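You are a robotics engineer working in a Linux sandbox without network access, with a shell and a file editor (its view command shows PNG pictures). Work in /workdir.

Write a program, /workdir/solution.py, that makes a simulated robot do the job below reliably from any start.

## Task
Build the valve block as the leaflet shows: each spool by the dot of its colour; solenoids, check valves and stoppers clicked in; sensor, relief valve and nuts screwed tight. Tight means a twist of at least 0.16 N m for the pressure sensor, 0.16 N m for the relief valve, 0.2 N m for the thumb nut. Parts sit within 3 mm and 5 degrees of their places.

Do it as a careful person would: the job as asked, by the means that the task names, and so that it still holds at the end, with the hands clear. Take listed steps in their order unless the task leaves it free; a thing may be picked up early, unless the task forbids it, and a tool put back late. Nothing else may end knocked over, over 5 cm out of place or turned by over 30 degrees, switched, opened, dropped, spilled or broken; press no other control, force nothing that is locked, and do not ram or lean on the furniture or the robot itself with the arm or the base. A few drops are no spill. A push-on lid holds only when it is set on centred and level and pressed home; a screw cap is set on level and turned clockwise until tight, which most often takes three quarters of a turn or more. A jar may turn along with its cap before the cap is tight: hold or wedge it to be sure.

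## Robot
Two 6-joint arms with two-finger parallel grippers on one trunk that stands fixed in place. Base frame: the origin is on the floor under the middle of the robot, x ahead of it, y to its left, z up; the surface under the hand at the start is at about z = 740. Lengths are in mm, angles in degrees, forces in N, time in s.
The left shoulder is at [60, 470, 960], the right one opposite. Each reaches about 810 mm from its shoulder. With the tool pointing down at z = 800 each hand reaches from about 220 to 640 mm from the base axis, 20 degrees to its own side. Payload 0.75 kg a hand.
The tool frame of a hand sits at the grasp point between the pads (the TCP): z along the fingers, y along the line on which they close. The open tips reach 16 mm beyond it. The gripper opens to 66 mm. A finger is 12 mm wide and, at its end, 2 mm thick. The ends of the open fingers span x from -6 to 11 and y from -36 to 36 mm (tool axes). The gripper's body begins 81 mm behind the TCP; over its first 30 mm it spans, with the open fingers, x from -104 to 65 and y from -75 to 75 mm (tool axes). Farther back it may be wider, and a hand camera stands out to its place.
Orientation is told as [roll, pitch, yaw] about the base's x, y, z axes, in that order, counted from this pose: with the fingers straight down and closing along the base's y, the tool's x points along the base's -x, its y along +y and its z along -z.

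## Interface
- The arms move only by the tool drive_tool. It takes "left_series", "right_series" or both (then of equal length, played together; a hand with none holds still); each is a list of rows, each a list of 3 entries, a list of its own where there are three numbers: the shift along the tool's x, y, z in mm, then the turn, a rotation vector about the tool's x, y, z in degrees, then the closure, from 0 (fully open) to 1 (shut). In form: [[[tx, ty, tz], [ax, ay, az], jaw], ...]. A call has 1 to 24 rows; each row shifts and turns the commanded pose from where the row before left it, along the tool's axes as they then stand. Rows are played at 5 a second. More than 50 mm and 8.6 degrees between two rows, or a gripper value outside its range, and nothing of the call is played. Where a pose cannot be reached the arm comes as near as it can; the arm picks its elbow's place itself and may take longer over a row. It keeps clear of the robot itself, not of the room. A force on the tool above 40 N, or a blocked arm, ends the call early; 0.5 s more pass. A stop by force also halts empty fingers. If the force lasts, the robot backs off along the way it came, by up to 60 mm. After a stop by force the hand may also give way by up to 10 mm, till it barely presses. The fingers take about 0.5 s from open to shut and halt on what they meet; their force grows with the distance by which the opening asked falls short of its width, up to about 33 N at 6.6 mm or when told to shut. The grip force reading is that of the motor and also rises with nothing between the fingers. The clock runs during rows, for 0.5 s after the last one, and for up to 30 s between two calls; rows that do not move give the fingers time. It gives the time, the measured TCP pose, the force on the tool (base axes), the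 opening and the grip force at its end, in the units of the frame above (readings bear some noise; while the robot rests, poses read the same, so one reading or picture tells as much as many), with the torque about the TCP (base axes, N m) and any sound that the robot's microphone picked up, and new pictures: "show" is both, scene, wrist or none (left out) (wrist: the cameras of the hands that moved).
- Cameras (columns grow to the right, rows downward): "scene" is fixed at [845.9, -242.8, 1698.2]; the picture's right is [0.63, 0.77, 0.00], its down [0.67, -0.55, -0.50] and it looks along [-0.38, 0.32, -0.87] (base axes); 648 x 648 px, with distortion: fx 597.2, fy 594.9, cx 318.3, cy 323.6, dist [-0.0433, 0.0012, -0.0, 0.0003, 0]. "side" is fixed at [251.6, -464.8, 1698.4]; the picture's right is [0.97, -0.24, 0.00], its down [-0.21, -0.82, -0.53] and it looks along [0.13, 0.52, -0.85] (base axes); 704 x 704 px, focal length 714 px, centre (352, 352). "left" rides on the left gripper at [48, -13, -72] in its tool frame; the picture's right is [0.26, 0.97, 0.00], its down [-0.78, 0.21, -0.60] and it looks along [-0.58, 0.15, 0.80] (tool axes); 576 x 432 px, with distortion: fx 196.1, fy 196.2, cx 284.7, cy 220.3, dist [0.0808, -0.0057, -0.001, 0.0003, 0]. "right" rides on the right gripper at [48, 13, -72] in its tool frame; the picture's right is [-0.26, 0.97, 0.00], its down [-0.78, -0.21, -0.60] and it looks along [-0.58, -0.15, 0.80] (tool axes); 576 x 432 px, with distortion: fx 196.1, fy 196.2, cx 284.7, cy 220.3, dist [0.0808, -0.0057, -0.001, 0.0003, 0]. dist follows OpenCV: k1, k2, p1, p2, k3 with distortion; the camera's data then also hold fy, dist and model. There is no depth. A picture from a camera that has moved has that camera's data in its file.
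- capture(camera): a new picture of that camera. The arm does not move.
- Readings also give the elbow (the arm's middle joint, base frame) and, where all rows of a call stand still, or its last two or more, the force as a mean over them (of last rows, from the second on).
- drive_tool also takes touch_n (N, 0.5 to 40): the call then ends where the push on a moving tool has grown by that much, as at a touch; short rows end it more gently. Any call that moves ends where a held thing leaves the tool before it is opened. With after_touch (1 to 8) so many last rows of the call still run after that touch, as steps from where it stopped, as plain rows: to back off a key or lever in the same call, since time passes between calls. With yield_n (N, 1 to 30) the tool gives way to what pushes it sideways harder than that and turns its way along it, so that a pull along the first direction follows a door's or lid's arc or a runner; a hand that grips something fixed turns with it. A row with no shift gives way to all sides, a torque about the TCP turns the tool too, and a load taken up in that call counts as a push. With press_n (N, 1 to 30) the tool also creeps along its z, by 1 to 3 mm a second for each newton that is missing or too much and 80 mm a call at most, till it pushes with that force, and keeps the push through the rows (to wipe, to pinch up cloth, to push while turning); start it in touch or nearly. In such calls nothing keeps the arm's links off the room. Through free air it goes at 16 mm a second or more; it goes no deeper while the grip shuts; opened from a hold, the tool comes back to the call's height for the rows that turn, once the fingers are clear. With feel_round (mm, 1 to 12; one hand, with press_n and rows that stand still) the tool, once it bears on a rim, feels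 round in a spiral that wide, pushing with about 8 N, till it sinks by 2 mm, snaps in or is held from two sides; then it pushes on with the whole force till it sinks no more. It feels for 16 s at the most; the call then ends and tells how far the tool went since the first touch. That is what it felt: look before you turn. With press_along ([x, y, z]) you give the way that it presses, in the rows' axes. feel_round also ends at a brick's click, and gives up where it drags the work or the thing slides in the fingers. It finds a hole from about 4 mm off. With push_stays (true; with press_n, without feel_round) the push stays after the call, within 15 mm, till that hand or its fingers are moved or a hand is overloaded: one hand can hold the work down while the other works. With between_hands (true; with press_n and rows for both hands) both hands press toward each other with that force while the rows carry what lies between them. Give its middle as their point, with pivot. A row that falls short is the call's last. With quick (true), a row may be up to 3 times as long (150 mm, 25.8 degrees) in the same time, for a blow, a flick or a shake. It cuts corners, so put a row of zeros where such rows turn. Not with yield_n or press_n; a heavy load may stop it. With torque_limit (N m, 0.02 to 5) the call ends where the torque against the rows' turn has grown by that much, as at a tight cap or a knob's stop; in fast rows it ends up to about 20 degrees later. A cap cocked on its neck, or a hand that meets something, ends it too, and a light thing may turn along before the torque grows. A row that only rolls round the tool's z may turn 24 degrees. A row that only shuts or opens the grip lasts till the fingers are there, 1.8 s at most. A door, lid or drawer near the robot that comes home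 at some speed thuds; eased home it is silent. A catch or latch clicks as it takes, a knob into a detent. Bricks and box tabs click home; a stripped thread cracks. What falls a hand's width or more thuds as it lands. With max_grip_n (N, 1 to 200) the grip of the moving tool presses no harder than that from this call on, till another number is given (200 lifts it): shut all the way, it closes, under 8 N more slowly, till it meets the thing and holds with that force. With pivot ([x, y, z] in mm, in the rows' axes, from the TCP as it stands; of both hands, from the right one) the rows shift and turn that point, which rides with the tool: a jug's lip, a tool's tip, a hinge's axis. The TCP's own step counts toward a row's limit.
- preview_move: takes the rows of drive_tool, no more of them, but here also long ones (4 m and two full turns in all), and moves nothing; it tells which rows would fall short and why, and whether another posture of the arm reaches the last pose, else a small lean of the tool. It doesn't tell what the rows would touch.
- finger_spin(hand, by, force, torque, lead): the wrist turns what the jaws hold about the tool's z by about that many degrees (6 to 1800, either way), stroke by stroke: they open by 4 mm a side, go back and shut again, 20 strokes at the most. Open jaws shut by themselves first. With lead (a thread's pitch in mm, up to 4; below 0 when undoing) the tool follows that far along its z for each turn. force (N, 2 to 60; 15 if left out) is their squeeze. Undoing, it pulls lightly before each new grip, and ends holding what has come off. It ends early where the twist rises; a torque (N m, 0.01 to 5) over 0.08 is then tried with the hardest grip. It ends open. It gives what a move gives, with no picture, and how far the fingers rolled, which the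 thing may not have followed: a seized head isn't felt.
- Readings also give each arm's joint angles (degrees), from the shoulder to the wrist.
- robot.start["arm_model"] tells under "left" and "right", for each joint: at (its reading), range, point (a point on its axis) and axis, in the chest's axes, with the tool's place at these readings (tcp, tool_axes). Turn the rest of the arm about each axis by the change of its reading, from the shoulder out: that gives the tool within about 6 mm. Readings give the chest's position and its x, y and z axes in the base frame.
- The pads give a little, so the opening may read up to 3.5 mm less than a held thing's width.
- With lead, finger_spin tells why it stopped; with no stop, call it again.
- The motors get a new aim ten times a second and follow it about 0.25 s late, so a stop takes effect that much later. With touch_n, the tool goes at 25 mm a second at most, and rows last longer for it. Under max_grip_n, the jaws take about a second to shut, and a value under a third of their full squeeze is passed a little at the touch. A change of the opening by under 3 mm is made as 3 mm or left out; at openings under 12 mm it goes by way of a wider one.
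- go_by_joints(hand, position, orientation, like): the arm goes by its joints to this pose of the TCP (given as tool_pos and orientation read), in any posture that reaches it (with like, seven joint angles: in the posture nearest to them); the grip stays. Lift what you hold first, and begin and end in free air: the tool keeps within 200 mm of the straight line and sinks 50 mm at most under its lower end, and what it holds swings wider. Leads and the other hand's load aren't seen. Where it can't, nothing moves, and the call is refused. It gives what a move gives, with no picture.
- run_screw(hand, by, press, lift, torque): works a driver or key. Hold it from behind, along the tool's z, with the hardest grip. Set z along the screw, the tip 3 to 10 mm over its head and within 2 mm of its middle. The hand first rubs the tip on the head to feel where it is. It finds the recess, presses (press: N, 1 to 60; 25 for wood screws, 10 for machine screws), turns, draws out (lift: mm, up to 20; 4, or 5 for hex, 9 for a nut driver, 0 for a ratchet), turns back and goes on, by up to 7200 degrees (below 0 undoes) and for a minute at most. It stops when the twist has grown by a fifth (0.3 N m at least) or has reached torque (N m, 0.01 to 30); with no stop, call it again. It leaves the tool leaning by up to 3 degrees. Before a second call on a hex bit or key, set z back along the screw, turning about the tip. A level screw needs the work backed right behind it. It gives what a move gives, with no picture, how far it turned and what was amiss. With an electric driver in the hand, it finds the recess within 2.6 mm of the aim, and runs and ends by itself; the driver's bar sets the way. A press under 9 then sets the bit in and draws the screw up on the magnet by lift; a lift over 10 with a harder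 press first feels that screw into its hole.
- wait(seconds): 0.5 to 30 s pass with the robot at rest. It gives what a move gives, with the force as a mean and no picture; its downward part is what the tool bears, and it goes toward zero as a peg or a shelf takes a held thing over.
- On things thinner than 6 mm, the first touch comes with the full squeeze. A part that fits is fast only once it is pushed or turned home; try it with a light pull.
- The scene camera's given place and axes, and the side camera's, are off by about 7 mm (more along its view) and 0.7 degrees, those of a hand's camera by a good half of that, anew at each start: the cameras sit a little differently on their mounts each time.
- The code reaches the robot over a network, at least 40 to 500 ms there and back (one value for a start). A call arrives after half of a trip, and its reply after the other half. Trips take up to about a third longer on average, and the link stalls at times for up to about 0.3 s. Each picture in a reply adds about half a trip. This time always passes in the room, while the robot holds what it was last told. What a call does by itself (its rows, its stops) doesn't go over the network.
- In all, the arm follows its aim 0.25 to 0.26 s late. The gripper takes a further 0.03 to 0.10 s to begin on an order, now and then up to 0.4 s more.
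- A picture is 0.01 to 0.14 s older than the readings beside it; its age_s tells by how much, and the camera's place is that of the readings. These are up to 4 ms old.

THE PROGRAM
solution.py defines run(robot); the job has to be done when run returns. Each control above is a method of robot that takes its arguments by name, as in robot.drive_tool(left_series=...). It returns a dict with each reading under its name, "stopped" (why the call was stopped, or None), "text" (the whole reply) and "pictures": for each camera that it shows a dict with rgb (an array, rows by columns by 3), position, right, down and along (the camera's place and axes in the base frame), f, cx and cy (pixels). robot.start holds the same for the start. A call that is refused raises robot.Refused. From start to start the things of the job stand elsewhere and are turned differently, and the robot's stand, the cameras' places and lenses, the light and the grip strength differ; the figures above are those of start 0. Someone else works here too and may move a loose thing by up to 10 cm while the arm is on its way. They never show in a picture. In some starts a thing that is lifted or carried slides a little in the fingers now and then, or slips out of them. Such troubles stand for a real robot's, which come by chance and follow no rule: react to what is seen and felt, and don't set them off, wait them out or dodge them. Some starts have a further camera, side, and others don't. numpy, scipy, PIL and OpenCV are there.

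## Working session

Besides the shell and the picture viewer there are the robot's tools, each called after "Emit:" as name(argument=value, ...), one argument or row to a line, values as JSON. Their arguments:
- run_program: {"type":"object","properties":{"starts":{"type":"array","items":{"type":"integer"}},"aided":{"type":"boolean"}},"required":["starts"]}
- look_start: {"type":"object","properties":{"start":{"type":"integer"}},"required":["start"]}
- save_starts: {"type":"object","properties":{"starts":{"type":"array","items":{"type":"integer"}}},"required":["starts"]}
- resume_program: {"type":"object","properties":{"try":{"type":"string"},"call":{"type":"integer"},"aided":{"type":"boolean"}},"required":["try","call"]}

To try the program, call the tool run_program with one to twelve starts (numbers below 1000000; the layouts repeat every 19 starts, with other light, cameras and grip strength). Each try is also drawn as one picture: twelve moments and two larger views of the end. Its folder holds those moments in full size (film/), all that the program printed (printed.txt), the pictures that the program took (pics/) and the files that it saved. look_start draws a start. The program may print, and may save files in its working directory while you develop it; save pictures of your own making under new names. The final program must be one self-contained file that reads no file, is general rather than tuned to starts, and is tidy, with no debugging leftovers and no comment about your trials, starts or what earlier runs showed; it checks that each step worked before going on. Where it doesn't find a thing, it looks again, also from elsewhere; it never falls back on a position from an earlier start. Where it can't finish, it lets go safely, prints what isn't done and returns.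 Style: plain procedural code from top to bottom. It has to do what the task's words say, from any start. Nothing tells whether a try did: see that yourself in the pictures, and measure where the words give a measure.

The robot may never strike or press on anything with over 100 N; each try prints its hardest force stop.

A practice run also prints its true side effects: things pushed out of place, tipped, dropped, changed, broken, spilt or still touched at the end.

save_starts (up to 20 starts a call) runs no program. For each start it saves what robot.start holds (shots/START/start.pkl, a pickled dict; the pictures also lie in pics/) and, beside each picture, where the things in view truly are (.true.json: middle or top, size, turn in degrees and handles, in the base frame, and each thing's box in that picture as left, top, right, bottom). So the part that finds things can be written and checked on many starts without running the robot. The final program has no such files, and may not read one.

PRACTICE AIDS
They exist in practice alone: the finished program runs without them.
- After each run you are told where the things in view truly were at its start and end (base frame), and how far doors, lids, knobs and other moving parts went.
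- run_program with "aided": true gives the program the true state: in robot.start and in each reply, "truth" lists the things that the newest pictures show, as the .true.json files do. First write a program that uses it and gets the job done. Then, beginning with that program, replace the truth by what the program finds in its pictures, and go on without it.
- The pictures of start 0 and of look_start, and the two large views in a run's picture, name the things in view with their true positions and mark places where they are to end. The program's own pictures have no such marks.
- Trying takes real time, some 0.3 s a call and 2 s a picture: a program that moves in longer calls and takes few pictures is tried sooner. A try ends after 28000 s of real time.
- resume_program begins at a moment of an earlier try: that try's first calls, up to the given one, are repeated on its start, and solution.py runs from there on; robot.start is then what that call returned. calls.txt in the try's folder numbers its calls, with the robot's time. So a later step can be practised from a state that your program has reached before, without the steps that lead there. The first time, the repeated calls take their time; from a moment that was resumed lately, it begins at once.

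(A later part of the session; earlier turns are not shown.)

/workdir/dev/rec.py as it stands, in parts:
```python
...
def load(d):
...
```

```bash
cd /workdir && cat src/35_bench.py src/40_parts.py
```

```text
# ---------------------------------------------------------------- colours and the bench

def bench_grid(step):
    block = STATE["fixture"]["block"]
    xs, ys = np.arange(block[0] - 320, block[0] + 480, step), np.arange(block[1] - 800, block[1] + 800, step)
    return np.stack(np.meshgrid(xs, ys, [TABLE_Z], indexing="ij"), -1)[:, :, 0]


def balance_colours(views):
    """Finds each camera's colour gains from the mat round the block."""
    grid = bench_grid(12).reshape(-1, 3)
    grid = grid[(np.abs(grid[:, :2] - STATE["fixture"]["block"][:2]) < [200, 550]).all(1)]
    for camera in {view["camera"] for view in views}:
        seen = []
        for view in views:
            if view["camera"] == camera:
                uv = project(view, grid)
                seen.append(sample(view["rgb"], uv[in_picture(view, uv, 2) & ~unseen(view, uv)]) + 1.0)
        seen = np.concatenate(seen + [MAT_RGB[None]])
        green = seen[:, 1] / np.maximum(seen[:, 0], 0.9 * seen[:, 2]) * (seen[:, 1] > 50)
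        STATE["gain"][camera] = MAT_RGB / np.median(seen[green >= np.percentile(green, 95) - 0.07], 0)


def likelihoods(view):
    """Log likelihood of each pixel under each colour."""
    if "colour table" not in STATE:
        red, blue, level = np.meshgrid(np.arange(80) * 0.03 - 0.9, np.arange(90) * 0.03 - 1.6, np.arange(32) * 0.1 + 2.5,
                                       indexing="ij")
        STATE["colour table"] = np.array([
            10 * (-np.log(su * sw * (high - low)) - 4 * np.log(1 + (((red - u) / su) ** 2 + ((blue - w) / sw) ** 2) / 6)
                  - 3 * np.log(1 + ((level - np.clip(level, low, high)) / 0.2) ** 2)).ravel()
            for u, su, w, sw, low, high in COLOURS.values()]).round().astype(np.int16)
    smooth = cv2.GaussianBlur(view["rgb"].astype(np.float32), (0, 0), 0.6)
    r, g, b = cv2.split(cv2.log(smooth * STATE["gain"][view["camera"]].astype(np.float32) + 10))
    code = ((np.clip((r - g + 0.915) / 0.03, 0, 79).astype(np.int32) * 90 + np.clip((b - g + 1.615) / 0.03, 0, 89).astype(np.int32)) * 32
            + np.clip((np.maximum(np.maximum(r, g), b) - 2.45) / 0.1, 0, 31).astype(np.int32))
    return STATE["colour table"].take(code, 1)


def box_points(pose, half):
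    edge = np.linspace(-1, 1, 7)
    rim = np.array([(x, y, 0) for x in edge for y in edge if max(abs(x), abs(y)) == 1]) * np.append(half, 0)
    top = pose[:3] + rim @ about(2, pose[3]).T
    return np.vstack([top, top * [1, 1, 0] + UP * TABLE_Z])


def leaflet_points(pose, local):
    return np.append(pose[..., :2], pose[..., :1] * 0 + TABLE_Z, -1)[..., None, :] + local @ back(about(2, pose[..., 2]))


def evidence(view):
    """For each colour, how much more a pixel looks like it than like the bare scene there: -100 to 100."""
    if "evidence" not in view:
        like = likelihoods(view)
        coarse = np.stack(np.meshgrid(*(np.arange(0, size, 4.0) + 1.5 for size in like.shape[:0:-1])), -1)
        spot = on_level(view, coarse, TABLE_Z)[..., :2]
        low, high = STATE["bench"]
        bench = cv2.resize(((spot > low) & (spot < high)).all(-1).astype(np.uint8), like.shape[:0:-1], interpolation=0)
        if "leaflet" in STATE:
            corners = np.array([(x, y * LEAFLET_HALF, z) for y in np.linspace(-1, 1, 7)
                                for x, z in ((0, 0), (LEAFLET_LEAN / 2, LEAFLET_HEIGHT / 2), (LEAFLET_LEAN, LEAFLET_HEIGHT), (LEAFLET_DEPTH, 0))])
            bench[outline(view, leaflet_points(STATE["leaflet"], corners), 4) > 0] = 0
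        front = on_fixture("block", [(x, y, z) for y in (-85, -30, 30, 85) for x, z in ((-48, -15), (-48, -45), (-64, -45))])
        ground = {"tray": 1 - bench, "steel": 1 - bench, "black": 1 - bench, "red": 0 * bench, "blue": 0 * bench}
        for pose, half, colour in fixed_boxes():
            covered = outline(view, box_points(pose, half), 2)
            for name in {"tray": ("tray",), "steel": ("steel", "black", "tray"), "black": ("black",)}[colour]:
                ground[name] = ground[name] | covered
        for y in BORE_Y:
            covered = outline(view, on_fixture("block", ring(8) * 6 + [DOT_X, y, 0]), 2)
            ground["red"], ground["blue"] = ground["red"] | covered, ground["blue"] | covered
        bare = np.maximum(like[0], -40)
        for name, covered in ground.items():
            bare = np.where(covered, np.maximum(bare, like[CLASSES.index(name)]), bare)
        rival = np.maximum(like.max(0) - 25, bare)
        view["evidence"] = np.clip(3 * (like - rival), -100, 100).astype(np.int8)
        view["bench"] = bench & ~outline(view, front, 2) if view["p"][0] < front[:, 0].max() else bench
    return view["evidence"]


def mat_pixels(view):
    """1 where a pixel looks like the mat, -1 where it doesn't, 0 where the robot hides it."""
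    like = likelihoods(view)
    return np.where(view["hidden"], 0, np.sign(like[0] - like[1:].max(0))).astype(np.float32)


def find_bench(views):
    """Finds the mat's extent, the cells where it was seen bare, and the leaflet's stand."""
    grid, mats = bench_grid(6), [mat_pixels(view) for view in views]
    votes = np.array([sample(mat, project(view, grid)) * (rays(view, project(view, grid))[..., 2] < -0.35) for view, mat in zip(views, mats)])
    bare = (votes > 0.5).sum(0) > 0.3 * (votes < -0.5).sum(0)
    labels, _ = ndimage.label(ndimage.binary_opening(bare, np.ones((4, 4))))
    mat = labels == np.bincount(labels[labels > 0]).argmax()
    rows, columns = (np.nonzero(mat.sum(k) > 0.2 * mat.sum(k).max())[0] for k in (1, 0))
    STATE["bench"] = (grid[rows[0], columns[0], :2], grid[rows[-1], columns[-1], :2])

    across = np.linspace(-1, 1, 9) * (LEAFLET_HALF - 6)
    card = np.array([(h * LEAFLET_LEAN, y, h * LEAFLET_HEIGHT) for h in (0.02, 0.1, 0.5, 0.95) for y in across])
    round_it = np.array([(x, y, 0) for x in (-6, -25) for y in across]
                        + [(x, side * (LEAFLET_HALF + y), 0) for x in (3, 20) for y in (6, 20) for side in (1, -1)])
    sign = np.append(-np.ones(len(card)), np.ones(len(round_it)))

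    def score(poses):
        points = leaflet_points(poses, np.vstack([card, round_it]))
        return sum(sample(mat, project(view, points)) @ sign for view, mat in zip(views, mats))

    block = STATE["fixture"]["block"]
    poses = np.stack(np.meshgrid(block[0] + np.arange(110, 380, 22), block[1] + np.arange(-300, 301, 50), np.arange(-24, 25, 8)), -1)
    poses = poses.reshape(-1, 3)
    random = np.random.default_rng(0)
    for size in (1, 1, 0.5, 0.5, 0.25, 0.15):
        poses = poses[np.argsort(-score(poses))[:6]]
        poses = np.vstack([poses, (poses + random.normal(size=(25, 6, 3)) * [10, 25, 4] * size).reshape(-1, 3)])
    STATE["leaflet"] = poses[score(poses).argmax()]
    STATE["heights"] = height_map()


# ---------------------------------------------------------------- the shape of the parts

def stack(kind):
    """Lower ends, upper ends, radii and colours of a part's cylinders; heights count from its middle."""
    key = ("stack", kind)
    if key not in STATE:
        tops, radii, colours = zip(*SHAPES[kind]["stack"])
        tops = np.array(tops, float)
        STATE[key] = (np.append(0, tops[:-1]) - tops[-1] / 2, tops - tops[-1] / 2, np.array(radii, float),
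                      np.array([CLASSES.index(colour) for colour in colours]))
    return STATE[key]


def half_length(kind):
    return SHAPES[kind]["stack"][-1][0] / 2


def frames(kind, p, axis, eye):
    """For parts seen from an eye: axes toward the eye (up for the strap), sideways and along, and the angle of view."""
    toward = unit(eye - p) if kind != "strap" else UP
    along = (toward * axis).sum(-1, keepdims=True)
    front = unit(toward - along * axis + 1e-7 * cross(axis, np.array([0.3, 0.5, 0.8])))
    return np.stack([front, cross(axis, front), axis + 0 * front], -2), np.degrees(np.arccos(np.clip(along[..., 0], -1, 1)))


def cast_strap(part, origin, directions):
    frame = frames("strap", part["p"], part["axis"], None)[0]
    start, way = (origin - part["p"]) @ frame.T, directions @ frame.T + 1e-9
    distance = (np.linspace(-0.5, 0.5, 7) * STRAP_THICKNESS - start[..., :1]) / way[..., :1]
    side, along = (np.abs(start[..., k, None] + distance * way[..., k, None]) for k in (1, 2))
    solid = np.hypot(np.maximum(side - 4, 0), np.maximum(along - 97, 0)) < 11
    for y, radius in STRAP_HOLES:
        solid &= np.hypot(side, along - y) > radius
    distance = np.where(solid, distance, np.inf).min(-1)
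    return distance, CLASSES.index("blue") * np.isfinite(distance)


def cast(part, origin, directions):
    """How far lines run till they meet a part (infinite if they don't), and the colour there (0 if they don't)."""
    if part["kind"] == "strap":
        return cast_strap(part, origin, directions)
    low, high, radii, colours = stack(part["kind"])
    origin = origin - part["p"]
    height, rise = origin @ part["axis"], directions @ part["axis"] + 1e-9
    start, way = origin - height[..., None] * part["axis"], directions - rise[..., None] * part["axis"]
    speed = (way * way).sum(-1) + 1e-12
    nearest = -(start * way).sum(-1) / speed
    room = (radii ** 2 - ((start + nearest[..., None] * way) ** 2).sum(-1, keepdims=True)) / speed[..., None]
    chord = np.sqrt(np.maximum(room, 0))
    ends = [(end - height[..., None]) / rise[..., None] for end in (low, high)]
    entry = np.maximum(np.minimum(*ends), nearest[..., None] - chord)
    entry[(room <= 0) | (entry > np.minimum(np.maximum(*ends), nearest[..., None] + chord))] = np.inf
    distance, colour = entry.min(-1), colours[entry.argmin(-1)]
    met = np.isfinite(distance)
    gone = np.where(met, distance, 0)
    level, radius = height + gone * rise, np.linalg.norm(start + gone[..., None] * way, axis=-1)
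    for end, hole in zip((low[0], high[-1]), SHAPES[part["kind"]]["holes"]):
        colour = np.where((np.abs(level - end) < 0.01) & (radius < hole), CLASSES.index("hole"), colour)
    return distance, colour * met


def rims(kind):
    """Points on the sharp edges of a part, in its own frame, and the edges' directions there."""
    key = ("rims", kind)
    if key not in STATE:
        points, tangents = [], []
        if kind == "strap":
            circle = ring(20)[:, [2, 0, 1]]
            flat = [circle * radius + UP * y for y, radius in STRAP_HOLES] + [circle * 11 + np.sign(circle.round(6)) * [0, 4, 97]]
            flat += [np.array([(0, 15 * side, z) for z in np.arange(-90, 91, 7.5)]) for side in (1, -1)]
            ways = [cross(np.array([1.0, 0, 0]), circle)] * (len(flat) - 2) + [UP + 0 * flat[-1]] * 2
            points = [line + [x * STRAP_THICKNESS, 0, 0] for line in flat for x in (0.5, -0.5)]
            tangents = [way for way in ways for _ in range(2)]
        else:
            low, high, radii, _ = stack(kind)
            circles = {(round(z, 2), r) for ends in (low, high) for z, r in zip(ends, radii)}
            for z, r in sorted(circles | set(zip((low[0], high[-1]), SHAPES[kind]["holes"]))):
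                circle = ring(2 * int(r * 1.2))
                points.append(circle * r + UP * z)
                tangents.append(cross(UP, circle))
        STATE[key] = np.concatenate(points), np.concatenate(tangents)
    return STATE[key]


def hull_points(part):
    return part["p"] + rims(part["kind"])[0] @ frames(part["kind"], part["p"], part["axis"], part["p"] + UP)[0]


def template(kind):
    """Points spread over the face that a part shows from each angle of view, with their colours and the area of each."""
    key = ("template", kind)
    if key not in STATE:
        part, size, rows = {"kind": kind, "p": np.zeros(3), "axis": UP}, half_length(kind) + 10, []
        spread = (np.arange(2400)[:, None] * [0.7548777, 0.5698403] % 1 * 2 - 1) * [16, size]
        for angle in np.arange(0, 181, 10) if kind != "strap" else [90]:
            toward = about(1, angle) @ UP
            aims = spread @ np.array([[0, 1, 0], cross(toward, np.array([0.0, 1, 0]))])
            if kind == "strap":
                aims = aims[np.isfinite(cast({**part, "axis": np.array([1.0, 0, 0])}, aims[:, ::-1] + UP * 50, -UP)[0])]
                points, colour = aims + [STRAP_THICKNESS / 2, 0, 0], np.full(len(aims), CLASSES.index("blue"))
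            else:
                distance, colour = cast(part, toward * 220, unit(aims - toward * 220))
                points = toward * 220 + unit(aims - toward * 220)[colour > 0] * distance[colour > 0, None]
                colour = colour[colour > 0]
            take = np.arange(110) % len(points)
            rows.append((points[take], colour[take], 64 * size * len(points) / len(spread) / len(take)))
        STATE[key] = [np.array(column * (19 // len(rows))) for column in zip(*rows)]
    return STATE[key]


def part_edges(part, view):
    """Points on a part's outline and on the borders between its colours: place, pixel, normal, colours in and out."""
    frame = frames(part["kind"], part["p"], part["axis"], view["p"])[0]
    away = (view["p"] - part["p"]) @ frame[0]
    points, tangents = ([a] for a in rims(part["kind"]))
    for low, high, radius, _ in zip(*stack(part["kind"])):
        for side in (1, -1) if away > radius and part["kind"] != "strap" else ():
            z = np.arange(low + 1.2, high - 0.5, 2.5)[:, None]
            points.append(np.array([radius / away, side * np.sqrt(1 - (radius / away) ** 2), 0]) * radius + UP * z)
            tangents.append(UP + 0 * z)
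    points, tangents = part["p"] + np.concatenate(points) @ frame, np.concatenate(tangents) @ frame
    line = points - view["p"]
    across = unit(cross(line, tangents))
    reach, colour = cast(part, view["p"], unit(line + np.array([-0.15, 0.15, -1.3, 1.3])[:, None, None] * across))
    keep = ((reach[:2].min(0) > np.linalg.norm(line, axis=1) - 1.5) & (colour[0] != colour[1])
            & (colour[:2] == colour[2:]).all(0))
    flip = np.where((colour[:2] == CLASSES.index("hole")).any(0) & (colour[:2] > 0).all(0), colour[0] == CLASSES.index("hole"), reach[3] < reach[2])
    points, tangents, across, colour, flip = points[keep], tangents[keep], across[keep], colour[:2, keep], flip[keep]
    uv, ahead, beside = project(view, points + 0.1 * np.array([0 * across, tangents, np.where(flip[:, None], -across, across)]))
    normal = unit((ahead - uv)[:, ::-1] * [1, -1])
    normal *= np.sign(((beside - uv) * normal).sum(1, keepdims=True))
    return (points, uv, normal) + tuple(np.where(flip, colour[::-1], colour))


# ---------------------------------------------------------------- finding the parts

def pixel_index(view, uv):
    """Flat indices of the pixels nearest to places in a picture."""
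    height, width = view["rgb"].shape[:2]
    return (np.minimum(np.maximum(uv[..., 1] + 0.5, 0), height - 1).astype(np.int32) * width
            + np.minimum(np.maximum(uv[..., 0] + 0.5, 0), width - 1).astype(np.int32))


def part_pixels(view, part):
    points = hull_points(part)
    along = (points - part["p"]) @ part["axis"]
    if part["kind"] == "strap":
        return outline(view, points, 1)
    mask = 0
    for low, high, radius, _ in zip(*stack(part["kind"])):
        thin = np.linalg.norm(points - part["p"] - along[:, None] * part["axis"], axis=1) < radius + 0.1
        mask = mask | outline(view, points[thin & (along > low - 0.1) & (along < high + 0.1)], 1)
    return mask


def free_pixels(view, others):
    """The pixels that are taken neither by the robot nor by the other parts."""
    taken = view["hidden"].copy()
    taken[[0, -1]] = taken[:, [0, -1]] = 1
    for part in others:
        if in_picture(view, project(view, part["p"]), -150):
            taken |= part_pixels(view, part)
    view["free"] = taken == 0
    return view


def match(kind, p, axis, views):
    """For many poses of a part: the area that the views show in its colours, and the area that they could show."""
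    points, colours, areas = template(kind)
    shown = possible = 0
    for view in views:
        frame, angle = frames(kind, p, axis, view["p"])
        row = np.round(angle / 10).astype(int)
        world = (p[:, None] + points[row] @ frame).astype(np.float32)
        index = pixel_index(view, project(view, world))
        free = view["free"].take(index) & (world[..., 2] > height_at(STATE["heights"], world) - 1)
        value = evidence(view).take(colours[row] * view["free"].size + index)
        weight = free * np.where(colours == CLASSES.index("steel"), 0.4, 1.0)[row] * areas[row, None]
        shown, possible = shown + (weight * value).sum(1) / 100, possible + weight.sum(1)
    return shown / len(views), possible / len(views)


def gap_below(kind, p, axis):
    """How far parts in these poses float above the table and fixtures; negative where they sink into them."""
    if kind == "strap":
        under = p[:, None] + axis[:, None] * np.arange(-100, 101, 8.0)[:, None] - UP * STRAP_THICKNESS / 2
    else:
        low, high, radii, _ = stack(kind)
        down = unit(axis * axis[:, 2:] - UP + 1e-6)
        along = np.linspace(low, high, 3).T
        under = p[:, None, None] + axis[:, None, None] * along[..., None] + down[:, None, None] * radii[:, None, None]
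        under = under.reshape(len(p), -1, 3)
    return (under[..., 2] - height_at(STATE["heights"], under)).min(1)


def oddness(kind, p, axis):
    """How unlikely it is that parts rest in these poses, from 0 up."""
    gap = gap_below(kind, p, axis)
    pocket = (axis[:, 2] > 0.98) & (height_at(STATE["heights"], p) > TABLE_Z + 14)
    gap = np.where(pocket & (gap < 0), np.minimum(gap + 14, 0), gap)
    tilt = np.degrees(np.arccos(np.clip(np.abs(axis[:, 2]), 0, 1)))
    return (np.minimum(np.abs(gap) / 25, 1.5) + np.minimum(np.minimum(tilt, 90 - tilt) / 150, 0.1)
            + 0.05 * (axis[:, 2] < -0.5))


def best_views(views, p, count):
    """The views that show a place best."""
    around, rated = p + np.vstack([ring(4) * 9, UP * 8]), []
    for k, view in enumerate(views):
        uv = project(view, around)
        if in_picture(view, uv, 2).any() and view["time"] >= stirred(p):
            seen = (in_picture(view, uv, 2) & ~unseen(view, uv) & in_sight(STATE["heights"], around, view["p"])).mean()
            if seen > 0.5:
                rated.append((np.linalg.norm(view["p"] - p) / view["f"][0] / seen ** 3, k))
    return [views[k] for coarse, k in sorted(rated)[:count] if coarse < 3.2]


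def stirred(p):
    """The last time at which things are known to have moved near a place."""
    return max([time for place, time in STATE["stirred"] if np.linalg.norm(place[:2] - p[:2]) < 45], default=-1.0)


def climb(kind, p, axis, views, sizes):
    """Random search from the best of some poses of a part. Gives the part with its merit."""
    random, area = np.random.default_rng(0), template(kind)[2].mean() * 110
    turning = 150 / half_length(kind)
    for size in tuple(sizes) + (0,):
        shown, possible = match(kind, p, axis, views)
        merit = shown - 0.5 * area * oddness(kind, p, axis)
        best = np.argsort(-merit)[:3]
        if size:
            p, axis = np.repeat(p[best], 14, 0), np.repeat(axis[best], 14, 0)
            jump = random.normal(size=(2, len(p), 3)) * size * (np.arange(len(p)) % 14 > 0)[:, None]
            jump[:, 1::2, 2] = 0
            jump[1, 1::2] *= np.abs(axis[1::2, 2:]) < 0.99
            p, axis = p + jump[0] * 2.5, unit(axis + jump[1] * np.radians(turning))
    k = best[0]
    return {"kind": kind, "p": p[k], "axis": axis[k], "merit": merit[k], "share": merit[k] / max(possible[k], 0.3 * area)}


def guesses(kind, colour, view, pixel):
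    """Poses of a part in which its piece of some colour lies behind a pixel."""
    low, high, radii, colours = stack(kind)
    along = np.average((low + high) / 2, weights=(high - low) * radii * (colours == colour))
    axes = np.vstack([UP, -UP, ring(16), unit(ring(10) + UP * 0.7)]) if kind != "strap" else ring(72)[:36]
    ray = rays(view, pixel)
    places = view["p"] + ray * ((TABLE_Z + np.arange(4, 100, 4.0) - view["p"][2]) / min(ray[2], -0.05))[:, None]
    p, axes = (places[:, None] - along * axes).reshape(-1, 3), np.tile(axes, (len(places), 1))
    if kind == "strap":
        p, axes = (p + axes * np.arange(-60, 61, 15.0)[:, None, None]).reshape(-1, 3), np.tile(axes, (9, 1))
    likely = oddness(kind, p, axes) < 0.24
    return p[likely], axes[likely]


def blobs(view, colours, least, most):
    """Patches of some colours that nothing explains yet: coarseness of the view there, pixel, place on the bench."""
    mask = (evidence(view)[colours].max(0) > 55) & view["free"] & (view["bench"] > 0)
    _, _, stats, middles = cv2.connectedComponentsWithStats(cv2.morphologyEx(mask.astype(np.uint8), cv2.MORPH_OPEN, np.ones((3, 3))))
    if len(stats) < 2:
        return []
    places = on_level(view, middles[1:], TABLE_Z + 18)
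    scale = np.linalg.norm(places - view["p"], axis=1) / view["f"][0]
    area = stats[1:, 4] * scale ** 2
    return [(scale[k] + 60 / area[k], middles[k + 1], places[k]) for k in np.nonzero((area > least) & (area < most) & (scale < 2.6))[0]]


def explain(kinds, colours, view, pixel, place, views):
    """The parts that could lie behind a patch of colour, the likeliest first."""
    near = [view] + [other for other in best_views(views, place, 3) if other is not view][:2]
    options = []
    for kind in kinds:
        p, axes = guesses(kind, [colour for colour in colours if colour in stack(kind)[3]][0], view, pixel)
        if len(p):
            options.append(climb(kind, p, axes, near, (1,)))
    top = max([part["merit"] for part in options], default=0)
    found = []
    for part in options:
        if part["share"] > 0.03 and part["merit"] > 0.4 * top:
            near = best_views(views, part["p"], 4) or [view]
            for way in (1, -1) if part["kind"] in ("nut", "stopper") else (1,):
                best = climb(part["kind"], part["p"][None], way * part["axis"][None], near, (1.5, 1, 0.6, 0.3))
                found.append({**best, "views": near})
    return sorted(found, key=lambda part: -part["merit"])


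def find_parts(fresh, views, known, wanted):
    """Finds further parts of the wanted kinds (so many of each) among the unexplained patches of the fresh views."""
    wanted, found, doubtful = dict(wanted), [], []
    for view in views:
        free_pixels(view, known)

    def accept(part):
        wanted[part["kind"]] -= 1
        found.append(part)
        for view in views:
            if in_picture(view, project(view, part["p"]), -150):
                view["free"] &= part_pixels(view, part) == 0
        for other in doubtful:
            if np.linalg.norm(other["p"] - part["p"]) < half_length(part["kind"]) + 80:
                other.update(climb(other["kind"], other["p"][None], other["axis"][None], other["views"], ()))

    for names, least, most in ((("blue",), 900, 1e5), (("orange",), 50, 900), (("blue",), 50, 2000), (("plum", "red"), 50, 1200),
                               (("yellow", "brass"), 50, 1500), (("black",), 170, 2500)):
        colours, tried = [CLASSES.index(name) for name in names], []
        kinds = [kind for kind in wanted if np.isin(stack(kind)[3], colours).any() and (kind == "strap") == (least > 500)]
        if not any(wanted[kind] > 0 for kind in kinds):
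            continue
        seeds = [(view,) + blob for view in fresh for blob in blobs(view, colours, least, most)]
        for view, _, pixel, place in sorted(seeds, key=lambda seed: seed[1]):
            open_kinds = [kind for kind in kinds if wanted[kind] > 0]
            ray = rays(view, pixel)
            again = sum(np.linalg.norm(cross(spot - view["p"], ray)) < 14 for spot in tried)
            if not open_kinds or not view["free"].take(pixel_index(view, pixel)) or again > 1:
                continue
            options = explain(open_kinds, colours, view, pixel, place, views)
            tried.append(options[0]["p"] if options else place)
            if options and options[0]["share"] > 0.45 and len(options[0]["views"]) > 1 and not any(
                    overlap(options[0], other) for other in known + found):
                accept(options[0])
            else:
                doubtful += options
    while doubtful:
        doubtful.sort(key=lambda part: part["merit"] * max(part["share"], 0) * (len(part["views"]) > 1 or 0.6))
        part = doubtful.pop()
        if part["share"] > 0.2 and wanted[part["kind"]] > 0 and not any(overlap(part, other) for other in known + found):
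            accept(part)
    return found


def overlap(one, other):
    """Whether the cores of two parts run through each other."""
    cores = [part["p"] + part["axis"] * np.linspace(-1, 1, 15)[:, None] * (half_length(part["kind"]) - 6) for part in (one, other)]
    return np.linalg.norm(cores[0][:, None] - cores[1], axis=2).min() < 8


def found_edges(part, view, reach):
    """The edges of a part that a view shows: point, pixel found, normal and weight."""
    points, uv, normal, inner, outer = part_edges(part, view)
    offsets = np.arange(-reach - 2, reach + 2.01, 0.5)
    line = uv[:, None] + normal[:, None] * offsets[:, None]
    index, strength = pixel_index(view, line), evidence(view).reshape(len(CLASSES), -1)
    inside = (strength[inner[:, None], index] - strength[outer[:, None], index] * (outer > 0)[:, None]) / 100.0
    step = ndimage.convolve1d(inside, [-1, -1, -1, -1, 0, 1, 1, 1, 1], axis=1)[:, 4:-4] / 4
    colour = np.sqrt(sample(view["rgb"], line).astype(np.float32))
    slope = np.linalg.norm(ndimage.gaussian_filter1d(colour, 1.2, axis=1, order=1), axis=2)[:, 4:-4]
    value = slope * np.clip(step, 0, 1) * view["free"].ravel()[index][:, 4:-4]
    k = np.clip(value.argmax(1), 1, value.shape[1] - 2)
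    a, b, c = (value[np.arange(len(k)), k + d] for d in (-1, 0, 1))
    offset = offsets[k + 4] + np.clip(0.25 * (a - c) / np.minimum(a - 2 * b + c, -1e-6), -0.5, 0.5)
    free = np.take_along_axis(view["free"].ravel()[index], k[:, None] + [1, 4, 7], 1).all(1)
    good = ((b >= np.maximum(a, c)) & (b > 0.05) & free & (points[:, 2] > height_at(STATE["heights"], points) - 0.5)
            & in_sight(STATE["heights"], points + UP, view["p"]))
    return points[good], (uv + normal * offset[:, None])[good], normal[good], np.minimum(b[good] / 0.3, 1)


def fit_part(part, views, reaches, prior):
    """Moves a part onto its edges in the views. The prior gives further misses for trial places and axes."""
    p, axis, steps = part["p"], part["axis"], np.vstack([np.zeros(5), np.eye(5) * 0.01])
    for reach in reaches:
        scales = [np.linalg.norm(view["p"] - p) / view["f"][0] for view in views]
        edges = [found_edges({**part, "p": p, "axis": axis}, view, np.ceil(max(reach / scale, 1.5)))
                 for view, scale in zip(views, scales)]
        across, x = np.array(square_to(axis)), np.zeros(5)
        for _ in range(3):
            tried = x + steps
            turns = turn(tried[:, 3:] @ across)
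            misses = [prior(p + tried[:, :3], turns @ axis)]
            weights = [np.ones(misses[0].shape[1])]
            for view, scale, (points, found, normal, weight) in zip(views, scales, edges):
                moved = p + tried[:, None, :3] + (points - p) @ back(turns)
                misses.append(((project(view, moved) - found) * normal).sum(2) * scale)
                weights.append(weight / (1 + (misses[-1][0] / max(0.25 * reach, 0.5 * scale)) ** 2)
                               * 25 / max(weight.sum(), 25) / (0.2 + 0.6 * scale) ** 2)
            miss, weight = np.hstack(misses), np.concatenate(weights)
            slope = (miss[1:] - miss[0]).T / 0.01
            information = slope.T @ (slope * weight[:, None]) + np.diag([0.02] * 3 + [0.004] * 2)
            x = x - np.linalg.solve(information, slope.T @ (weight * miss[0]))
        p, axis = p + x[:3], turn(x[3:] @ across) @ axis
    return {**part, "p": p, "axis": axis, "scatter": np.linalg.inv(information)}


def refine(part, views):
    """The exact pose of a resting part. One that nearly stands or lies level is taken to do so."""
    kind = part["kind"]

    def resting(weight, level):
        def prior(p, axis):
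            tilt = np.degrees(axis[:, :2] if abs(axis[0, 2]) > 0.7 else axis[:, 2:])
            gap = gap_below(kind, p[:1], axis[:1]) + p[:, 2] - p[0, 2]
            return np.column_stack([tilt * level, gap * weight * (abs(gap[0]) < 5)])
        return prior

    part = fit_part(part, views, (4, 2.5, 1.5), resting(0.4, 0.03))
    tilt = angle_between(part["axis"], UP)
    if min(tilt, abs(tilt - 90), 180 - tilt) < min(110 / half_length(kind), 8):
        part = fit_part(part, views, (1.5,), resting(0.7, 2.0))
    shown, possible = match(kind, part["p"][None], part["axis"][None], views)
    return {**part, "share": shown[0] / max(possible[0], 1.0), "seen": possible[0] / (template(kind)[2].mean() * 110)}
```

```bash
cd /workdir && cat dev/devbase.py dev/e3.py dev/off.py dev/rec.py t18.py build.py
```

```text
import sys, time, pickle, traceback
sys.path.insert(0, '/workdir/dev')
from rec import Rec
np.set_printoptions(precision=2, suppress=True, linewidth=170)
LOG = open('log.txt', 'w', buffering=1)
def log(*a): print('[%d|%.0f]' % (STATE['robot'].n, STATE.get('time', 0)), *a, file=LOG)
def swing0(hand, q, rest=2, show='none', **kw):
    return play(hand, [q - ARM[hand]['error'][:6]], rest, show, **kw)
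def look_q(hand, target, dist, yaw, pitch, row=110):
    axes = tool_axes(yaw, pitch); d = unit([0, (row - 220) / 200, 1]) @ MOUNT_AXES[hand].T
    p = target - apply(axes, d * dist + MOUNT_PLACE[hand] + ARM[hand]['error'][6:9])
    return posture(hand, p, axes), p
def snap(hand, q):
    r = swing0(hand, q, 2, 'wrist'); return make_view(r['pictures'][hand], hand)
def park0(hand): swing0(hand, posture(hand, np.array([300., SIDE[hand] * 560, 1020]), tool_axes(0)), 0)
def dev_cal(hands=SIDE, count=7):
    for h in SIDE: park0(h)
    vs = [make_view(call('capture', camera=c)['pictures'][c], c) for c in STATE['camera error']]
    for n in FIXTURES: STATE['fixture'][n] = max((find_fixture(v, n) for v in vs), key=lambda a: a[0])[1]
    for v in vs:
        for n in FIXTURES: log(v['camera'], n, sight(v, n, 3))
    log(calibrate(), STATE['fixture'])
    for h in hands:
        yaw, pitch, di = [a.ravel() for a in np.meshgrid(np.arange(-180, 180, 15.), np.arange(-40, 41, 10.), [200, 260])]
        Q = []
        for n in ('block', 'short tray' if h == 'left' else 'long tray'):
            q, p = look_q(h, STATE['fixture'][n][:3], di[:, None], yaw, pitch)
            ok = (slack(h, q) > 6) & (p[:, 2] > 895) & (p[:, 0] < STATE['fixture']['block'][0] + 90) & (np.abs(q[:, 5]) < 130); q = q[ok]
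            w = np.array([1, 2, 1, 1, 1, .5]); ch = [q[np.abs(q[:, 3:] - [0, 80, 0]).sum(1).argmin()]]
            for k in range(count - 3 if n == 'block' else 1):
                ch.append(q[np.min([np.linalg.norm((q - c) * w, axis=1) for c in ch], 0).argmax()])
            Q += ch
        first = Q.pop(0); Q = [first] + sorted(Q, key=lambda q: q[5])
        for k, q in enumerate(Q):
            v = snap(h, q); t = time.time()
            ok = [sight(v, n, 10 if k < 1 else 5 if k < 4 else 3) for n in FIXTURES if in_picture(v, project(v, STATE['fixture'][n][:3]), 20)]
            m = calibrate(); log(h, q.round(), ok, m[-2:], ARM[h]['error'], time.time() - t)
        park0(h)
    log(STATE['fixture'], m)
def run(robot):
    begin(Rec(robot))
    try: experiment()
    except Exception: traceback.print_exc(); traceback.print_exc(file=LOG)
import sys, time, pickle, traceback
sys.path.insert(0, '/workdir/dev')
from rec import Rec
np.set_printoptions(precision=2, suppress=True, linewidth=170)
LOG = open('log.txt', 'w', buffering=1)
def log(*a): print('[%d|%.0f]' % (STATE['robot'].n, STATE.get('time', 0)), *a, file=LOG)
def swing0(hand, q, rest=2, show='none', **kw):
    return play(hand, [q - ARM[hand]['error'][:6]], rest, show, **kw)
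def look_q(hand, target, dist, yaw, pitch, row=110):
    axes = tool_axes(yaw, pitch); d = unit([0, (row - 220) / 200, 1]) @ MOUNT_AXES[hand].T
    p = target - apply(axes, d * dist + MOUNT_PLACE[hand] + ARM[hand]['error'][6:9])
    return posture(hand, p, axes), p
def snap(hand, q):
    r = swing0(hand, q, 2, 'wrist'); return make_view(r['pictures'][hand], hand)
def park0(hand): swing0(hand, posture(hand, np.array([300., SIDE[hand] * 560, 1020]), tool_axes(0)), 0)
def dev_cal(hands=SIDE, count=7):
    for h in SIDE: park0(h)
    vs = [make_view(call('capture', camera=c)['pictures'][c], c) for c in STATE['camera error']]
    for n in FIXTURES: STATE['fixture'][n] = max((find_fixture(v, n) for v in vs), key=lambda a: a[0])[1]
    for v in vs:
        for n in FIXTURES: log(v['camera'], n, sight(v, n, 3))
    log(calibrate(), STATE['fixture'])
    for h in hands:
        yaw, pitch, di = [a.ravel() for a in np.meshgrid(np.arange(-180, 180, 15.), np.arange(-40, 41, 10.), [200, 260])]
        Q = []
        for n in ('block', 'short tray' if h == 'left' else 'long tray'):
            q, p = look_q(h, STATE['fixture'][n][:3], di[:, None], yaw, pitch)
            ok = (slack(h, q) > 6) & (p[:, 2] > 895) & (p[:, 0] < STATE['fixture']['block'][0] + 90) & (np.abs(q[:, 5]) < 130); q = q[ok]
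            w = np.array([1, 2, 1, 1, 1, .5]); ch = [q[np.abs(q[:, 3:] - [0, 80, 0]).sum(1).argmin()]]
            for k in range(count - 3 if n == 'block' else 1):
                ch.append(q[np.min([np.linalg.norm((q - c) * w, axis=1) for c in ch], 0).argmax()])
            Q += ch
        first = Q.pop(0); Q = [first] + sorted(Q, key=lambda q: q[5])
        for k, q in enumerate(Q):
            v = snap(h, q); t = time.time()
            ok = [sight(v, n, 10 if k < 1 else 5 if k < 4 else 3) for n in FIXTURES if in_picture(v, project(v, STATE['fixture'][n][:3]), 20)]
            m = calibrate(); log(h, q.round(), ok, m[-2:], ARM[h]['error'], time.time() - t)
        park0(h)
    log(STATE['fixture'], m)
def run(robot):
    begin(Rec(robot))
    try: experiment()
    except Exception: traceback.print_exc(); traceback.print_exc(file=LOG)

def finger_mask(view):
    m = np.zeros(view['rgb'].shape[:2], np.uint8); p, axes = tool_pose(view['camera'], view['read'] + ARM[view['camera']]['error'][:6])
    for f in finger_points(view['width']):
        f = f[f[:, 2] > -65]
        cv2.fillConvexPoly(m, cv2.convexHull(project(view, p + f @ axes.T).astype(np.int32)), 1)
    return cv2.dilate(m, np.ones((9, 9)))
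def euler(axes): return Rotation.from_matrix(axes @ TOOL_DOWN).as_euler('xyz', degrees=True).tolist()
def experiment():
    R = STATE['robot']; lags = []
    global play
    play0 = play
    def play(hand, orders, rest=0, show='none', **kw):
        before = ARM[hand]['order'].copy(); r = play0(hand, orders, rest, show, **kw)
        lags.append((hand, before, ARM[hand]['order'].copy(), ARM[hand]['read'].copy(), rest, r['stopped'])); return r
    for h in SIDE:
        p, axes = tool_pose(h, ARM[h]['read'] + [0, -2, 0, 0, 0, 0]); ARM[h]['order'] = ARM[h]['read'] + [0, -2, 0, 0, 0, 0]
        call('go_by_joints', hand=h, position=p.tolist(), orientation=euler(axes))
    views = []
    global make_view
    mv0 = make_view
    def make_view(p, c):
        v = mv0(p, c); views.append(v); return v
    dev_cal()
    for v in views: place_view(v)
    B = STATE['fixture']['block']; maps = grown(height_map() + 0); 
    spots = np.stack(np.meshgrid(np.arange(max(B[0] - 250, 200), B[0] + 290, 40), np.arange(B[1] - 620, B[1] + 621, 40), [755.]), -1).reshape(-1, 3)
    spots = spots[(np.abs(spots[:, :2] - B[:2]) > [48, 110]).any(1)]
    def quality(p, axes, v, mask):
        d = spots - p[:, None]; uv = pixels(v, d @ axes); dist = np.linalg.norm(d, axis=2)
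        ok = in_picture(v, uv, 15) & (sample(mask, uv, 1) == 0) & (d[..., 2] < -0.5 * dist)
        at = spots - d * ((B[2] + 5 - spots[:, 2]) / -d[..., 2])[..., None]
        ok &= (np.abs(at[..., :2] - B[:2]) > [48, 110]).any(-1)
        return 0.6 * ok * np.clip((480 - dist) / 220, 0, 1)
    hv = {h: [v for v in views if v['camera'] == h] for h in SIDE}; mask = {h: cv2.dilate(finger_mask(hv[h][0]), np.ones((21, 21))) for h in SIDE}
    miss = np.ones(len(spots))
    for h in SIDE:
        for v in hv[h]: miss *= 1 - quality(v['p'][None], v['axes'][None], v, mask[h])[0]
    C = {}
    for h in SIDE:
        g = np.stack(np.meshgrid(np.arange(240, 700, 70.), np.arange(-100, 720, 90.) * SIDE[h], [915.], np.arange(-180, 180, 45.), [-25, 0, 20]), -1).reshape(-1, 5)
        q = posture(h, g[:, :3], tool_axes(g[:, 3], g[:, 4])); q = q[(slack(h, q) > 5) & (np.abs(q[:, 5]) < 110)]
        q = q[arm_clearance(h, maps, q, finger_points(66)) >= 18]
        p, axes = camera_pose(h, q - ARM[h]['error'][:6], ARM[h]['error']); C[h] = (q, quality(p, axes, hv[h][0], mask[h]))
    chosen = {h: [] for h in SIDE}
    for k in range(12):
        gain, h, i = max(((C[h][1] @ miss ** 2).max(), h, (C[h][1] @ miss ** 2).argmax()) for h in SIDE)
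        log('cover', gain, h, C[h][0][i], np.mean(miss > .3))
        if gain < 4: break
        chosen[h].append(C[h][0][i]); miss *= 1 - C[h][1][i]
    for h in SIDE:
        while chosen[h]:
            i = np.argmin([np.abs(q - joints_now(h)).max() for q in chosen[h]]); q = chosen[h].pop(i)
            path = joints_now(h) + np.linspace(0, 1, 30)[:, None] * (q - joints_now(h))
            if arm_clearance(h, maps, path, finger_points(66)).min() < 12 or tool_pose(h, path)[0][:, 2].min() < 880: park0(h)
            v = snap(h, q)
            ok = [sight(v, n, 1) for n in FIXTURES if in_picture(v, project(v, STATE['fixture'][n][:3]), 20)]; log(h, ok)
        park0(h)
    log(calibrate(), STATE['fixture'])
    pickle.dump((ARM, {k: v for k, v in STATE.items() if k != 'robot'}), open('cal.pkl', 'wb')); pickle.dump(lags, open('lags.pkl', 'wb'))
    print('cpu', time.process_time())
import os; os.environ['OPENBLAS_NUM_THREADS']='1'
import sys,pickle,time,json,glob; sys.path.insert(0,'/workdir/dev')
from sol import *; import sol
from rec import load, rgb
np.set_printoptions(precision=2,suppress=True,linewidth=170)
class Fake:
    def __init__(s,st): s.start=st
def shot(s):
    d=pickle.load(open(f'/workdir/shots/{s}/start.pkl','rb')); begin(Fake(d)); return d
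def truth(s):
    seen={}
    for f in glob.glob(f'/workdir/shots/{s}/pics/*.true.json'):
        for t in json.load(open(f))['things']: seen[(t['name'],tuple(t['centre']))]=t
    return list(seen.values())
def pic(p): return dict(p,rgb=rgb(p))
def save(a,n='a'): cv2.imwrite(f'/workdir/v/{n}.png',np.ascontiguousarray(a[:,:,::-1]))
def tile(ims,cols):
    h=max(i.shape[0] for i in ims); w=max(i.shape[1] for i in ims); W=np.zeros((h*((len(ims)+cols-1)//cols),w*cols,3),np.uint8)
    for k,i in enumerate(ims): W[k//cols*h:k//cols*h+i.shape[0],k%cols*w:k%cols*w+i.shape[1]]=i
    return W
def session(d, calls=None):
    """loads a try with its final calibration; gives the views"""
    L=load(d); A,S=pickle.load(open(d+'/cal.pkl','rb')); STATE.clear(); ARM.update(A); STATE.update(S)
    for k in [k for k in STATE if isinstance(k,tuple)]: del STATE[k]
    for a in ARM.values(): a['calibrated']=True
    V=[]
    for e in L:
        take_readings(e['rep'])
        if calls is not None and e['n'] not in calls: continue
        for c,p in e['rep']['pictures'].items():
            v=make_view(pic(p),c); v['n']=e['n']; v['note']=e['note']; v['truth']=e['rep'].get('truth'); V.append(v)
    return V,L
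NAMES={'shift solenoid':'solenoid','oil strainer':'strainer','port stopper':'stopper','thumb nut':'nut','pressure sensor':'sensor','retaining strap':'strap'}
def truth_parts(L):
    seen={}
    for e in L:
        for t in e['rep'].get('truth') or []: seen[(t['name'],tuple(t['centre']))]=t
    return list(seen.values())
def to_mine(T):
    """truth entries in the calibrated frame"""
    B=STATE['fixture']['block']; B0=np.array([round((B[0]-45)/50)*50+45,round(B[1]/50)*50,797.])
    return [dict(t,kind=NAMES.get(t['name'],t['name']),p=on_fixture('block',np.array(t['centre'])-B0)) for t in T]
def crop(v,tg,k=3,half=40,up=UP):
    d=unit(tg-v['p']); r=unit(np.cross(d,up+[1e-3,0,0])); u=np.cross(r,d)
    g=np.arange(-half,half,1/k); X=tg+g[None,:,None]*r-g[:,None,None]*u
    return cv2.remap(v['rgb'],project(v,X).astype(np.float32),None,cv2.INTER_CUBIC),X
def overlay(v,part,k=4,half=40,up=UP):
    im,X=crop(v,part['p'],k,half,up); t,c=cast(part,v['p'],unit(X-v['p'])); t=np.minimum(t,1e4)
    e=(c!=np.roll(c,1,0))|(c!=np.roll(c,1,1))|(np.abs(t-np.roll(t,1,0))>3)|(np.abs(t-np.roll(t,1,1))>3)
    o=im.copy(); o[e]=(255,255,255); return im,o
"""Development recorder: keeps each call and reply (pictures as png) in the try's folder."""
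import pickle, os, time, cv2, numpy as np
class Rec:
    def __init__(s,robot):
        s.r=robot; s.Refused=robot.Refused; s.start=robot.start; s.n=0; s.note={}
        os.makedirs('my',exist_ok=True); s.f=open('log.pkl','wb'); s.put('start',{},robot.start,0)
    def put(s,name,kw,rep,dt):
        d=dict(rep); pics={}
        for c,p in (rep.get('pictures') or {}).items():
            fn=f'my/{s.n:04d}_{c}.png'; cv2.imwrite(fn,np.ascontiguousarray(p['rgb'][:,:,::-1]),[cv2.IMWRITE_PNG_COMPRESSION,1])
            pics[c]={k:v for k,v in p.items() if k!='rgb'}; pics[c]['file']=fn
        d['pictures']=pics
        pickle.dump(dict(n=s.n,name=name,kw=kw,rep=d,dt=dt,note=s.note),s.f); s.f.flush(); s.note={}
    def __getattr__(s,name):
        def call(**kw):
            t=time.time(); rep=getattr(s.r,name)(**kw); s.n+=1; s.put(name,kw,rep,time.time()-t); return rep
        return call
def load(d):
    out=[]
    with open(d+'/log.pkl','rb') as f:
        while True:
            try: out.append(pickle.load(f))
            except EOFError: break
    for e in out:
        for p in e['rep']['pictures'].values(): p['file']=d+'/'+p['file']
    return out
def rgb(p): return cv2.imread(p['file'])[:,:,::-1].copy()
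from dev.off import *
def ax(yaw,tilt): return about(2,yaw)@about(1,tilt)@UP
def prepare(s):
    V,L=session(f'runs/006_start{s}'); V=V[4:]; STATE['gain']={}; STATE['stirred']=[]
    if s==7: STATE['fixture']['short tray'][:3]=on_fixture('block',[45,275,-40])
    balance_colours(V); find_bench(V); return V,L
def detect(V):
    strap=find_parts(V,V,[],{'strap':1})
    strap=[refine(p,[free_pixels(v,[]) for v in p['views']]) for p in strap]
    if strap:
        STATE['rest']=np.append(strap[0]['p']-UP*4,STATE['fixture']['block'][3]); STATE['heights']=height_map()
        for v in V: v.pop('evidence',None)
    P=strap+find_parts(V,V,strap,{**COUNTS,'strap':0})
    return [refine(p,[free_pixels(v,[o for o in P if o is not p]) for v in p['views']]) for p in P]
if __name__=='__main__':
  for s in map(int,sys.argv[1:]):
    t0=time.time(); V,L=prepare(s); t1=time.time(); P=detect(V); t2=time.time()
    B=STATE['fixture']['block']; print('START',s,'bench',STATE['bench'][0]-B[:2],STATE['bench'][1]-B[:2],'leaflet',STATE['leaflet']-[B[0],B[1],0],'t %.1f %.1f'%(t1-t0,t2-t1),len(P))
    T=to_mine(truth_parts(L)); out=[]
    for p in P:
        c=[t for t in T if t['kind']==p['kind'] and np.linalg.norm(t['p']-p['p'])<20]
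        if c:
            t=c[0]; T=[x for x in T if x is not t]; a=angle_between(p['axis'],ax(t['yaw'],t['tilt'] if t['kind']!='strap' else 90)); a=min(a,180-a) if t['tilt']>40 and t['tilt']<140 or t['kind']=='strap' else a
            out.append('%s %.2f/%d %s %.0f'%(p['kind'][:6],p['share'],len(p['views']),(p['p']-t['p']).round().astype(int).tolist(),a))
        else: out.append('NEW %s %.2f/%d %s tilt %.0f'%(p['kind'],p['share'],len(p['views']),p['p'].round().tolist(),angle_between(p['axis'],UP)))
    print(' | '.join(out)); print('   missed',[(t['kind'],t['p'].round().tolist(),t['tilt']) for t in T])
    pickle.dump([{k:v for k,v in p.items() if k!='views'} for p in P],open(f'runs/006_start{s}/parts.pkl','wb'))
    save(tile([overlay(p['views'][0],p,3,40)[1] for p in P],6),f'p{s}')
import glob,sys
body=''.join(open(f).read() for f in sorted(glob.glob('/workdir/src/*.py'))).rstrip()+'\n'
open('/workdir/dev/sol.py','w').write(body)
if len(sys.argv)>1:
    extra='' if sys.argv[1]=='final' else '\n\n'+open(sys.argv[1]).read()
    open('/workdir/solution.py','w').write(body+extra)
```

View /workdir/start0/pics/000_side.png

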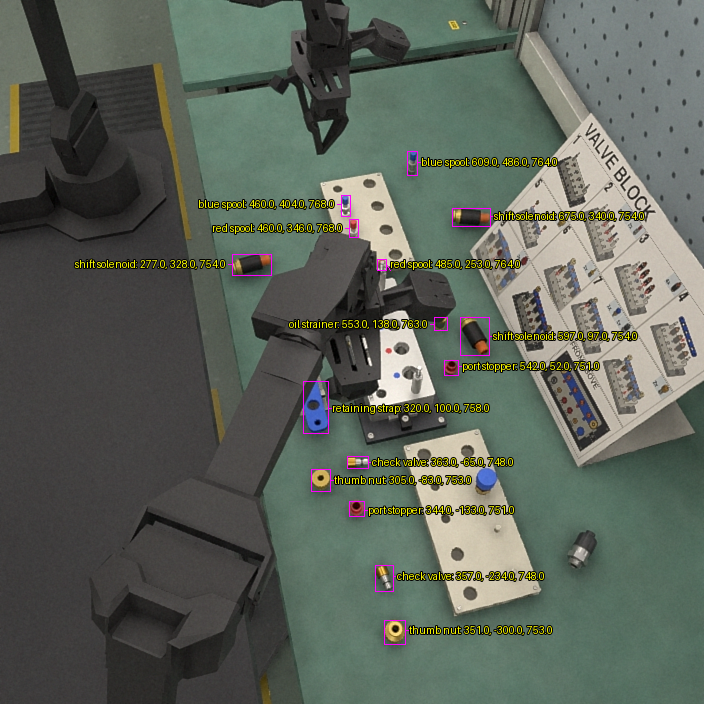

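```bash
cd /workdir && ls v | head -80; ls shots | head -30; cat shots/0/pics/000_side.true.json | python3 -c "
import json,sys
d=json.load(sys.stdin)
print([k for k in d])
for t in d['things']: print(t)
"; cat t15.py
```

```text
a.png
b.png
m0.png
m1.png
m2.png
p0.png
p1.png
p10.png
p11.png
p2.png
p3.png
p4.png
p5.png
p6.png
p7.png
p8.png
p9.png
0
1
10
11
12
13
14
15
16
17
18
2
3
4
5
6
7
8
9
['time_s', 'things']
{'name': 'red spool', 'centre': [460.0, 346.0, 768.0], 'size': [16.0, 16.0, 48.0], 'yaw': -90.0, 'tilt': 0, 'foot_top_z': [744.0, 792.0], 'box': [349, 219, 358, 237]}
{'name': 'blue spool', 'centre': [609.0, 486.0, 764.0], 'size': [16.0, 16.0, 48.0], 'yaw': -44.0, 'tilt': 0, 'foot_top_z': [740.0, 788.0], 'box': [407, 151, 417, 175]}
{'name': 'red spool', 'centre': [485.0, 253.0, 764.0], 'size': [16.0, 16.0, 48.0], 'yaw': -166.0, 'tilt': 0, 'foot_top_z': [740.0, 788.0], 'box': [377, 259, 386, 270]}
{'name': 'blue spool', 'centre': [460.0, 404.0, 768.0], 'size': [16.0, 16.0, 48.0], 'yaw': -90.0, 'tilt': 0, 'foot_top_z': [744.0, 792.0], 'box': [341, 195, 350, 216]}
{'name': 'oil strainer', 'centre': [553.0, 138.0, 763.0], 'size': [18.0, 18.0, 47.0], 'yaw': -94.0, 'tilt': 0, 'foot_top_z': [740.0, 787.0], 'box': [434, 317, 447, 330]}
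{'name': 'retaining strap', 'centre': [320.0, 100.0, 758.0], 'size': [216.0, 30.0, 8.0], 'yaw': -90.0, 'tilt': 0, 'foot_top_z': [754.0, 762.0], 'box': [303, 381, 328, 433]}
{'name': 'shift solenoid', 'centre': [675.0, 340.0, 754.0], 'size': [28.0, 28.0, 64.0], 'yaw': -20.0, 'tilt': 90, 'foot_top_z': [740.0, 768.0], 'box': [452, 208, 490, 226]}
{'name': 'shift solenoid', 'centre': [277.0, 328.0, 754.0], 'size': [28.0, 28.0, 64.0], 'yaw': 5.0, 'tilt': 90, 'foot_top_z': [740.0, 768.0], 'box': [232, 254, 271, 275]}
{'name': 'shift solenoid', 'centre': [353.0, 258.0, 754.0], 'size': [28.0, 28.0, 64.0], 'yaw': 97.0, 'tilt': 90, 'foot_top_z': [740.0, 768.0]}
{'name': 'shift solenoid', 'centre': [597.0, 97.0, 754.0], 'size': [28.0, 28.0, 64.0], 'yaw': -82.0, 'tilt': 90, 'foot_top_z': [740.0, 768.0], 'box': [460, 317, 489, 355]}
{'name': 'check valve', 'centre': [363.0, -65.0, 748.0], 'size': [17.0, 17.0, 30.0], 'yaw': -12.0, 'tilt': 90, 'foot_top_z': [740.0, 757.0], 'box': [347, 456, 368, 468]}
{'name': 'port stopper', 'centre': [542.0, 52.0, 751.0], 'size': [21.0, 21.0, 22.0], 'yaw': -148.0, 'tilt': 0, 'foot_top_z': [740.0, 761.0], 'box': [444, 360, 458, 375]}
{'name': 'thumb nut', 'centre': [305.0, -83.0, 753.0], 'size': [26.0, 26.0, 26.0], 'yaw': -144.0, 'tilt': 0, 'foot_top_z': [740.0, 766.0], 'box': [311, 469, 330, 491]}
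{'name': 'check valve', 'centre': [357.0, -234.0, 748.0], 'size': [17.0, 17.0, 30.0], 'yaw': -83.0, 'tilt': 90, 'foot_top_z': [740.0, 757.0], 'box': [375, 565, 393, 591]}
{'name': 'port stopper', 'centre': [344.0, -133.0, 751.0], 'size': [21.0, 21.0, 22.0], 'yaw': -49.0, 'tilt': 0, 'foot_top_z': [740.0, 761.0], 'box': [349, 501, 364, 516]}
{'name': 'thumb nut', 'centre': [351.0, -300.0, 753.0], 'size': [26.0, 26.0, 26.0], 'yaw': -10.0, 'tilt': 180, 'foot_top_z': [740.0, 766.0], 'box': [384, 620, 405, 644]}
from dev.off import *
from scipy.optimize import least_squares
V,L=session('runs/005_start0')
groups={}
for v in V:
    if 'tg' in v['note']: groups.setdefault(tuple(v['note']['tg']),[]).append(v)
def ax(yaw,tilt): return about(2,yaw)@about(1,tilt)@UP
init=[('blue spool',UP),('solenoid',ax(185,90)),('strainer',UP),('stopper',UP),('nut',UP),('nut',-UP),('check valve',ax(97,90)),('sensor',ax(0,90)),('relief valve',UP)]
def refine(part,vs,reaches=(6,4,3,2,2)):
    for reach in reaches:
        E=[]
        for v in vs:
            P,uv,n,ci,co=part_edges(part,v); off=np.arange(-reach-1,reach+1.01,.25)
            line=uv[:,None]+n[:,None]*off[:,None]; c=sample(np.sqrt(v['rgb'].astype(np.float32)),line)
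            g=np.linalg.norm(ndimage.gaussian_filter1d(c,3,axis=1,order=1),axis=2)[:,4:-4]; k=g.argmax(1)
            ok=(k>0)&(k<g.shape[1]-1)&(g.max(1)>.05)&~unseen(v,line).any(1); E.append((v,P[ok],(uv+n*off[k+4][:,None])[ok],n[ok]))
        a,b=square_to(part['axis'])
        def res(x):
            R=turn(a*x[3]+b*x[4]); return np.concatenate([((project(v,part['p']+x[:3]+(P-part['p'])@R.T)-f)*n).sum(1) for v,P,f,n in E]+[x[3:]/.5])
        r=least_squares(res,np.zeros(5),loss='cauchy',f_scale=reach/3); part['p']=part['p']+r.x[:3]; part['axis']=turn(a*r.x[3]+b*r.x[4])@part['axis']
    return np.median(np.abs(r.fun))
if __name__=='__main__':
    try: parts=pickle.load(open('parts0.pkl','rb'))
    except: parts=[{'kind':k,'p':np.array(tg),'axis':a} for (k,a),tg in zip(init,groups)]
    ims=[]
    for part,vs in zip(parts,groups.values()):
        if len(sys.argv)>1 and part['kind'][:4] not in sys.argv[1]: continue
        print(part['kind'],refine(part,vs),part['p'],part['axis'])
        for v in (vs+vs)[:4]: ims.append(overlay(v,part,5,36 if part['kind'] in('solenoid','sensor','relief valve') else 24,part['axis'])[1])
    pickle.dump(parts,open('parts0.pkl','wb')); save(tile([cv2.resize(i,(240,240),interpolation=cv2.INTER_AREA) for i in ims],8))
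```

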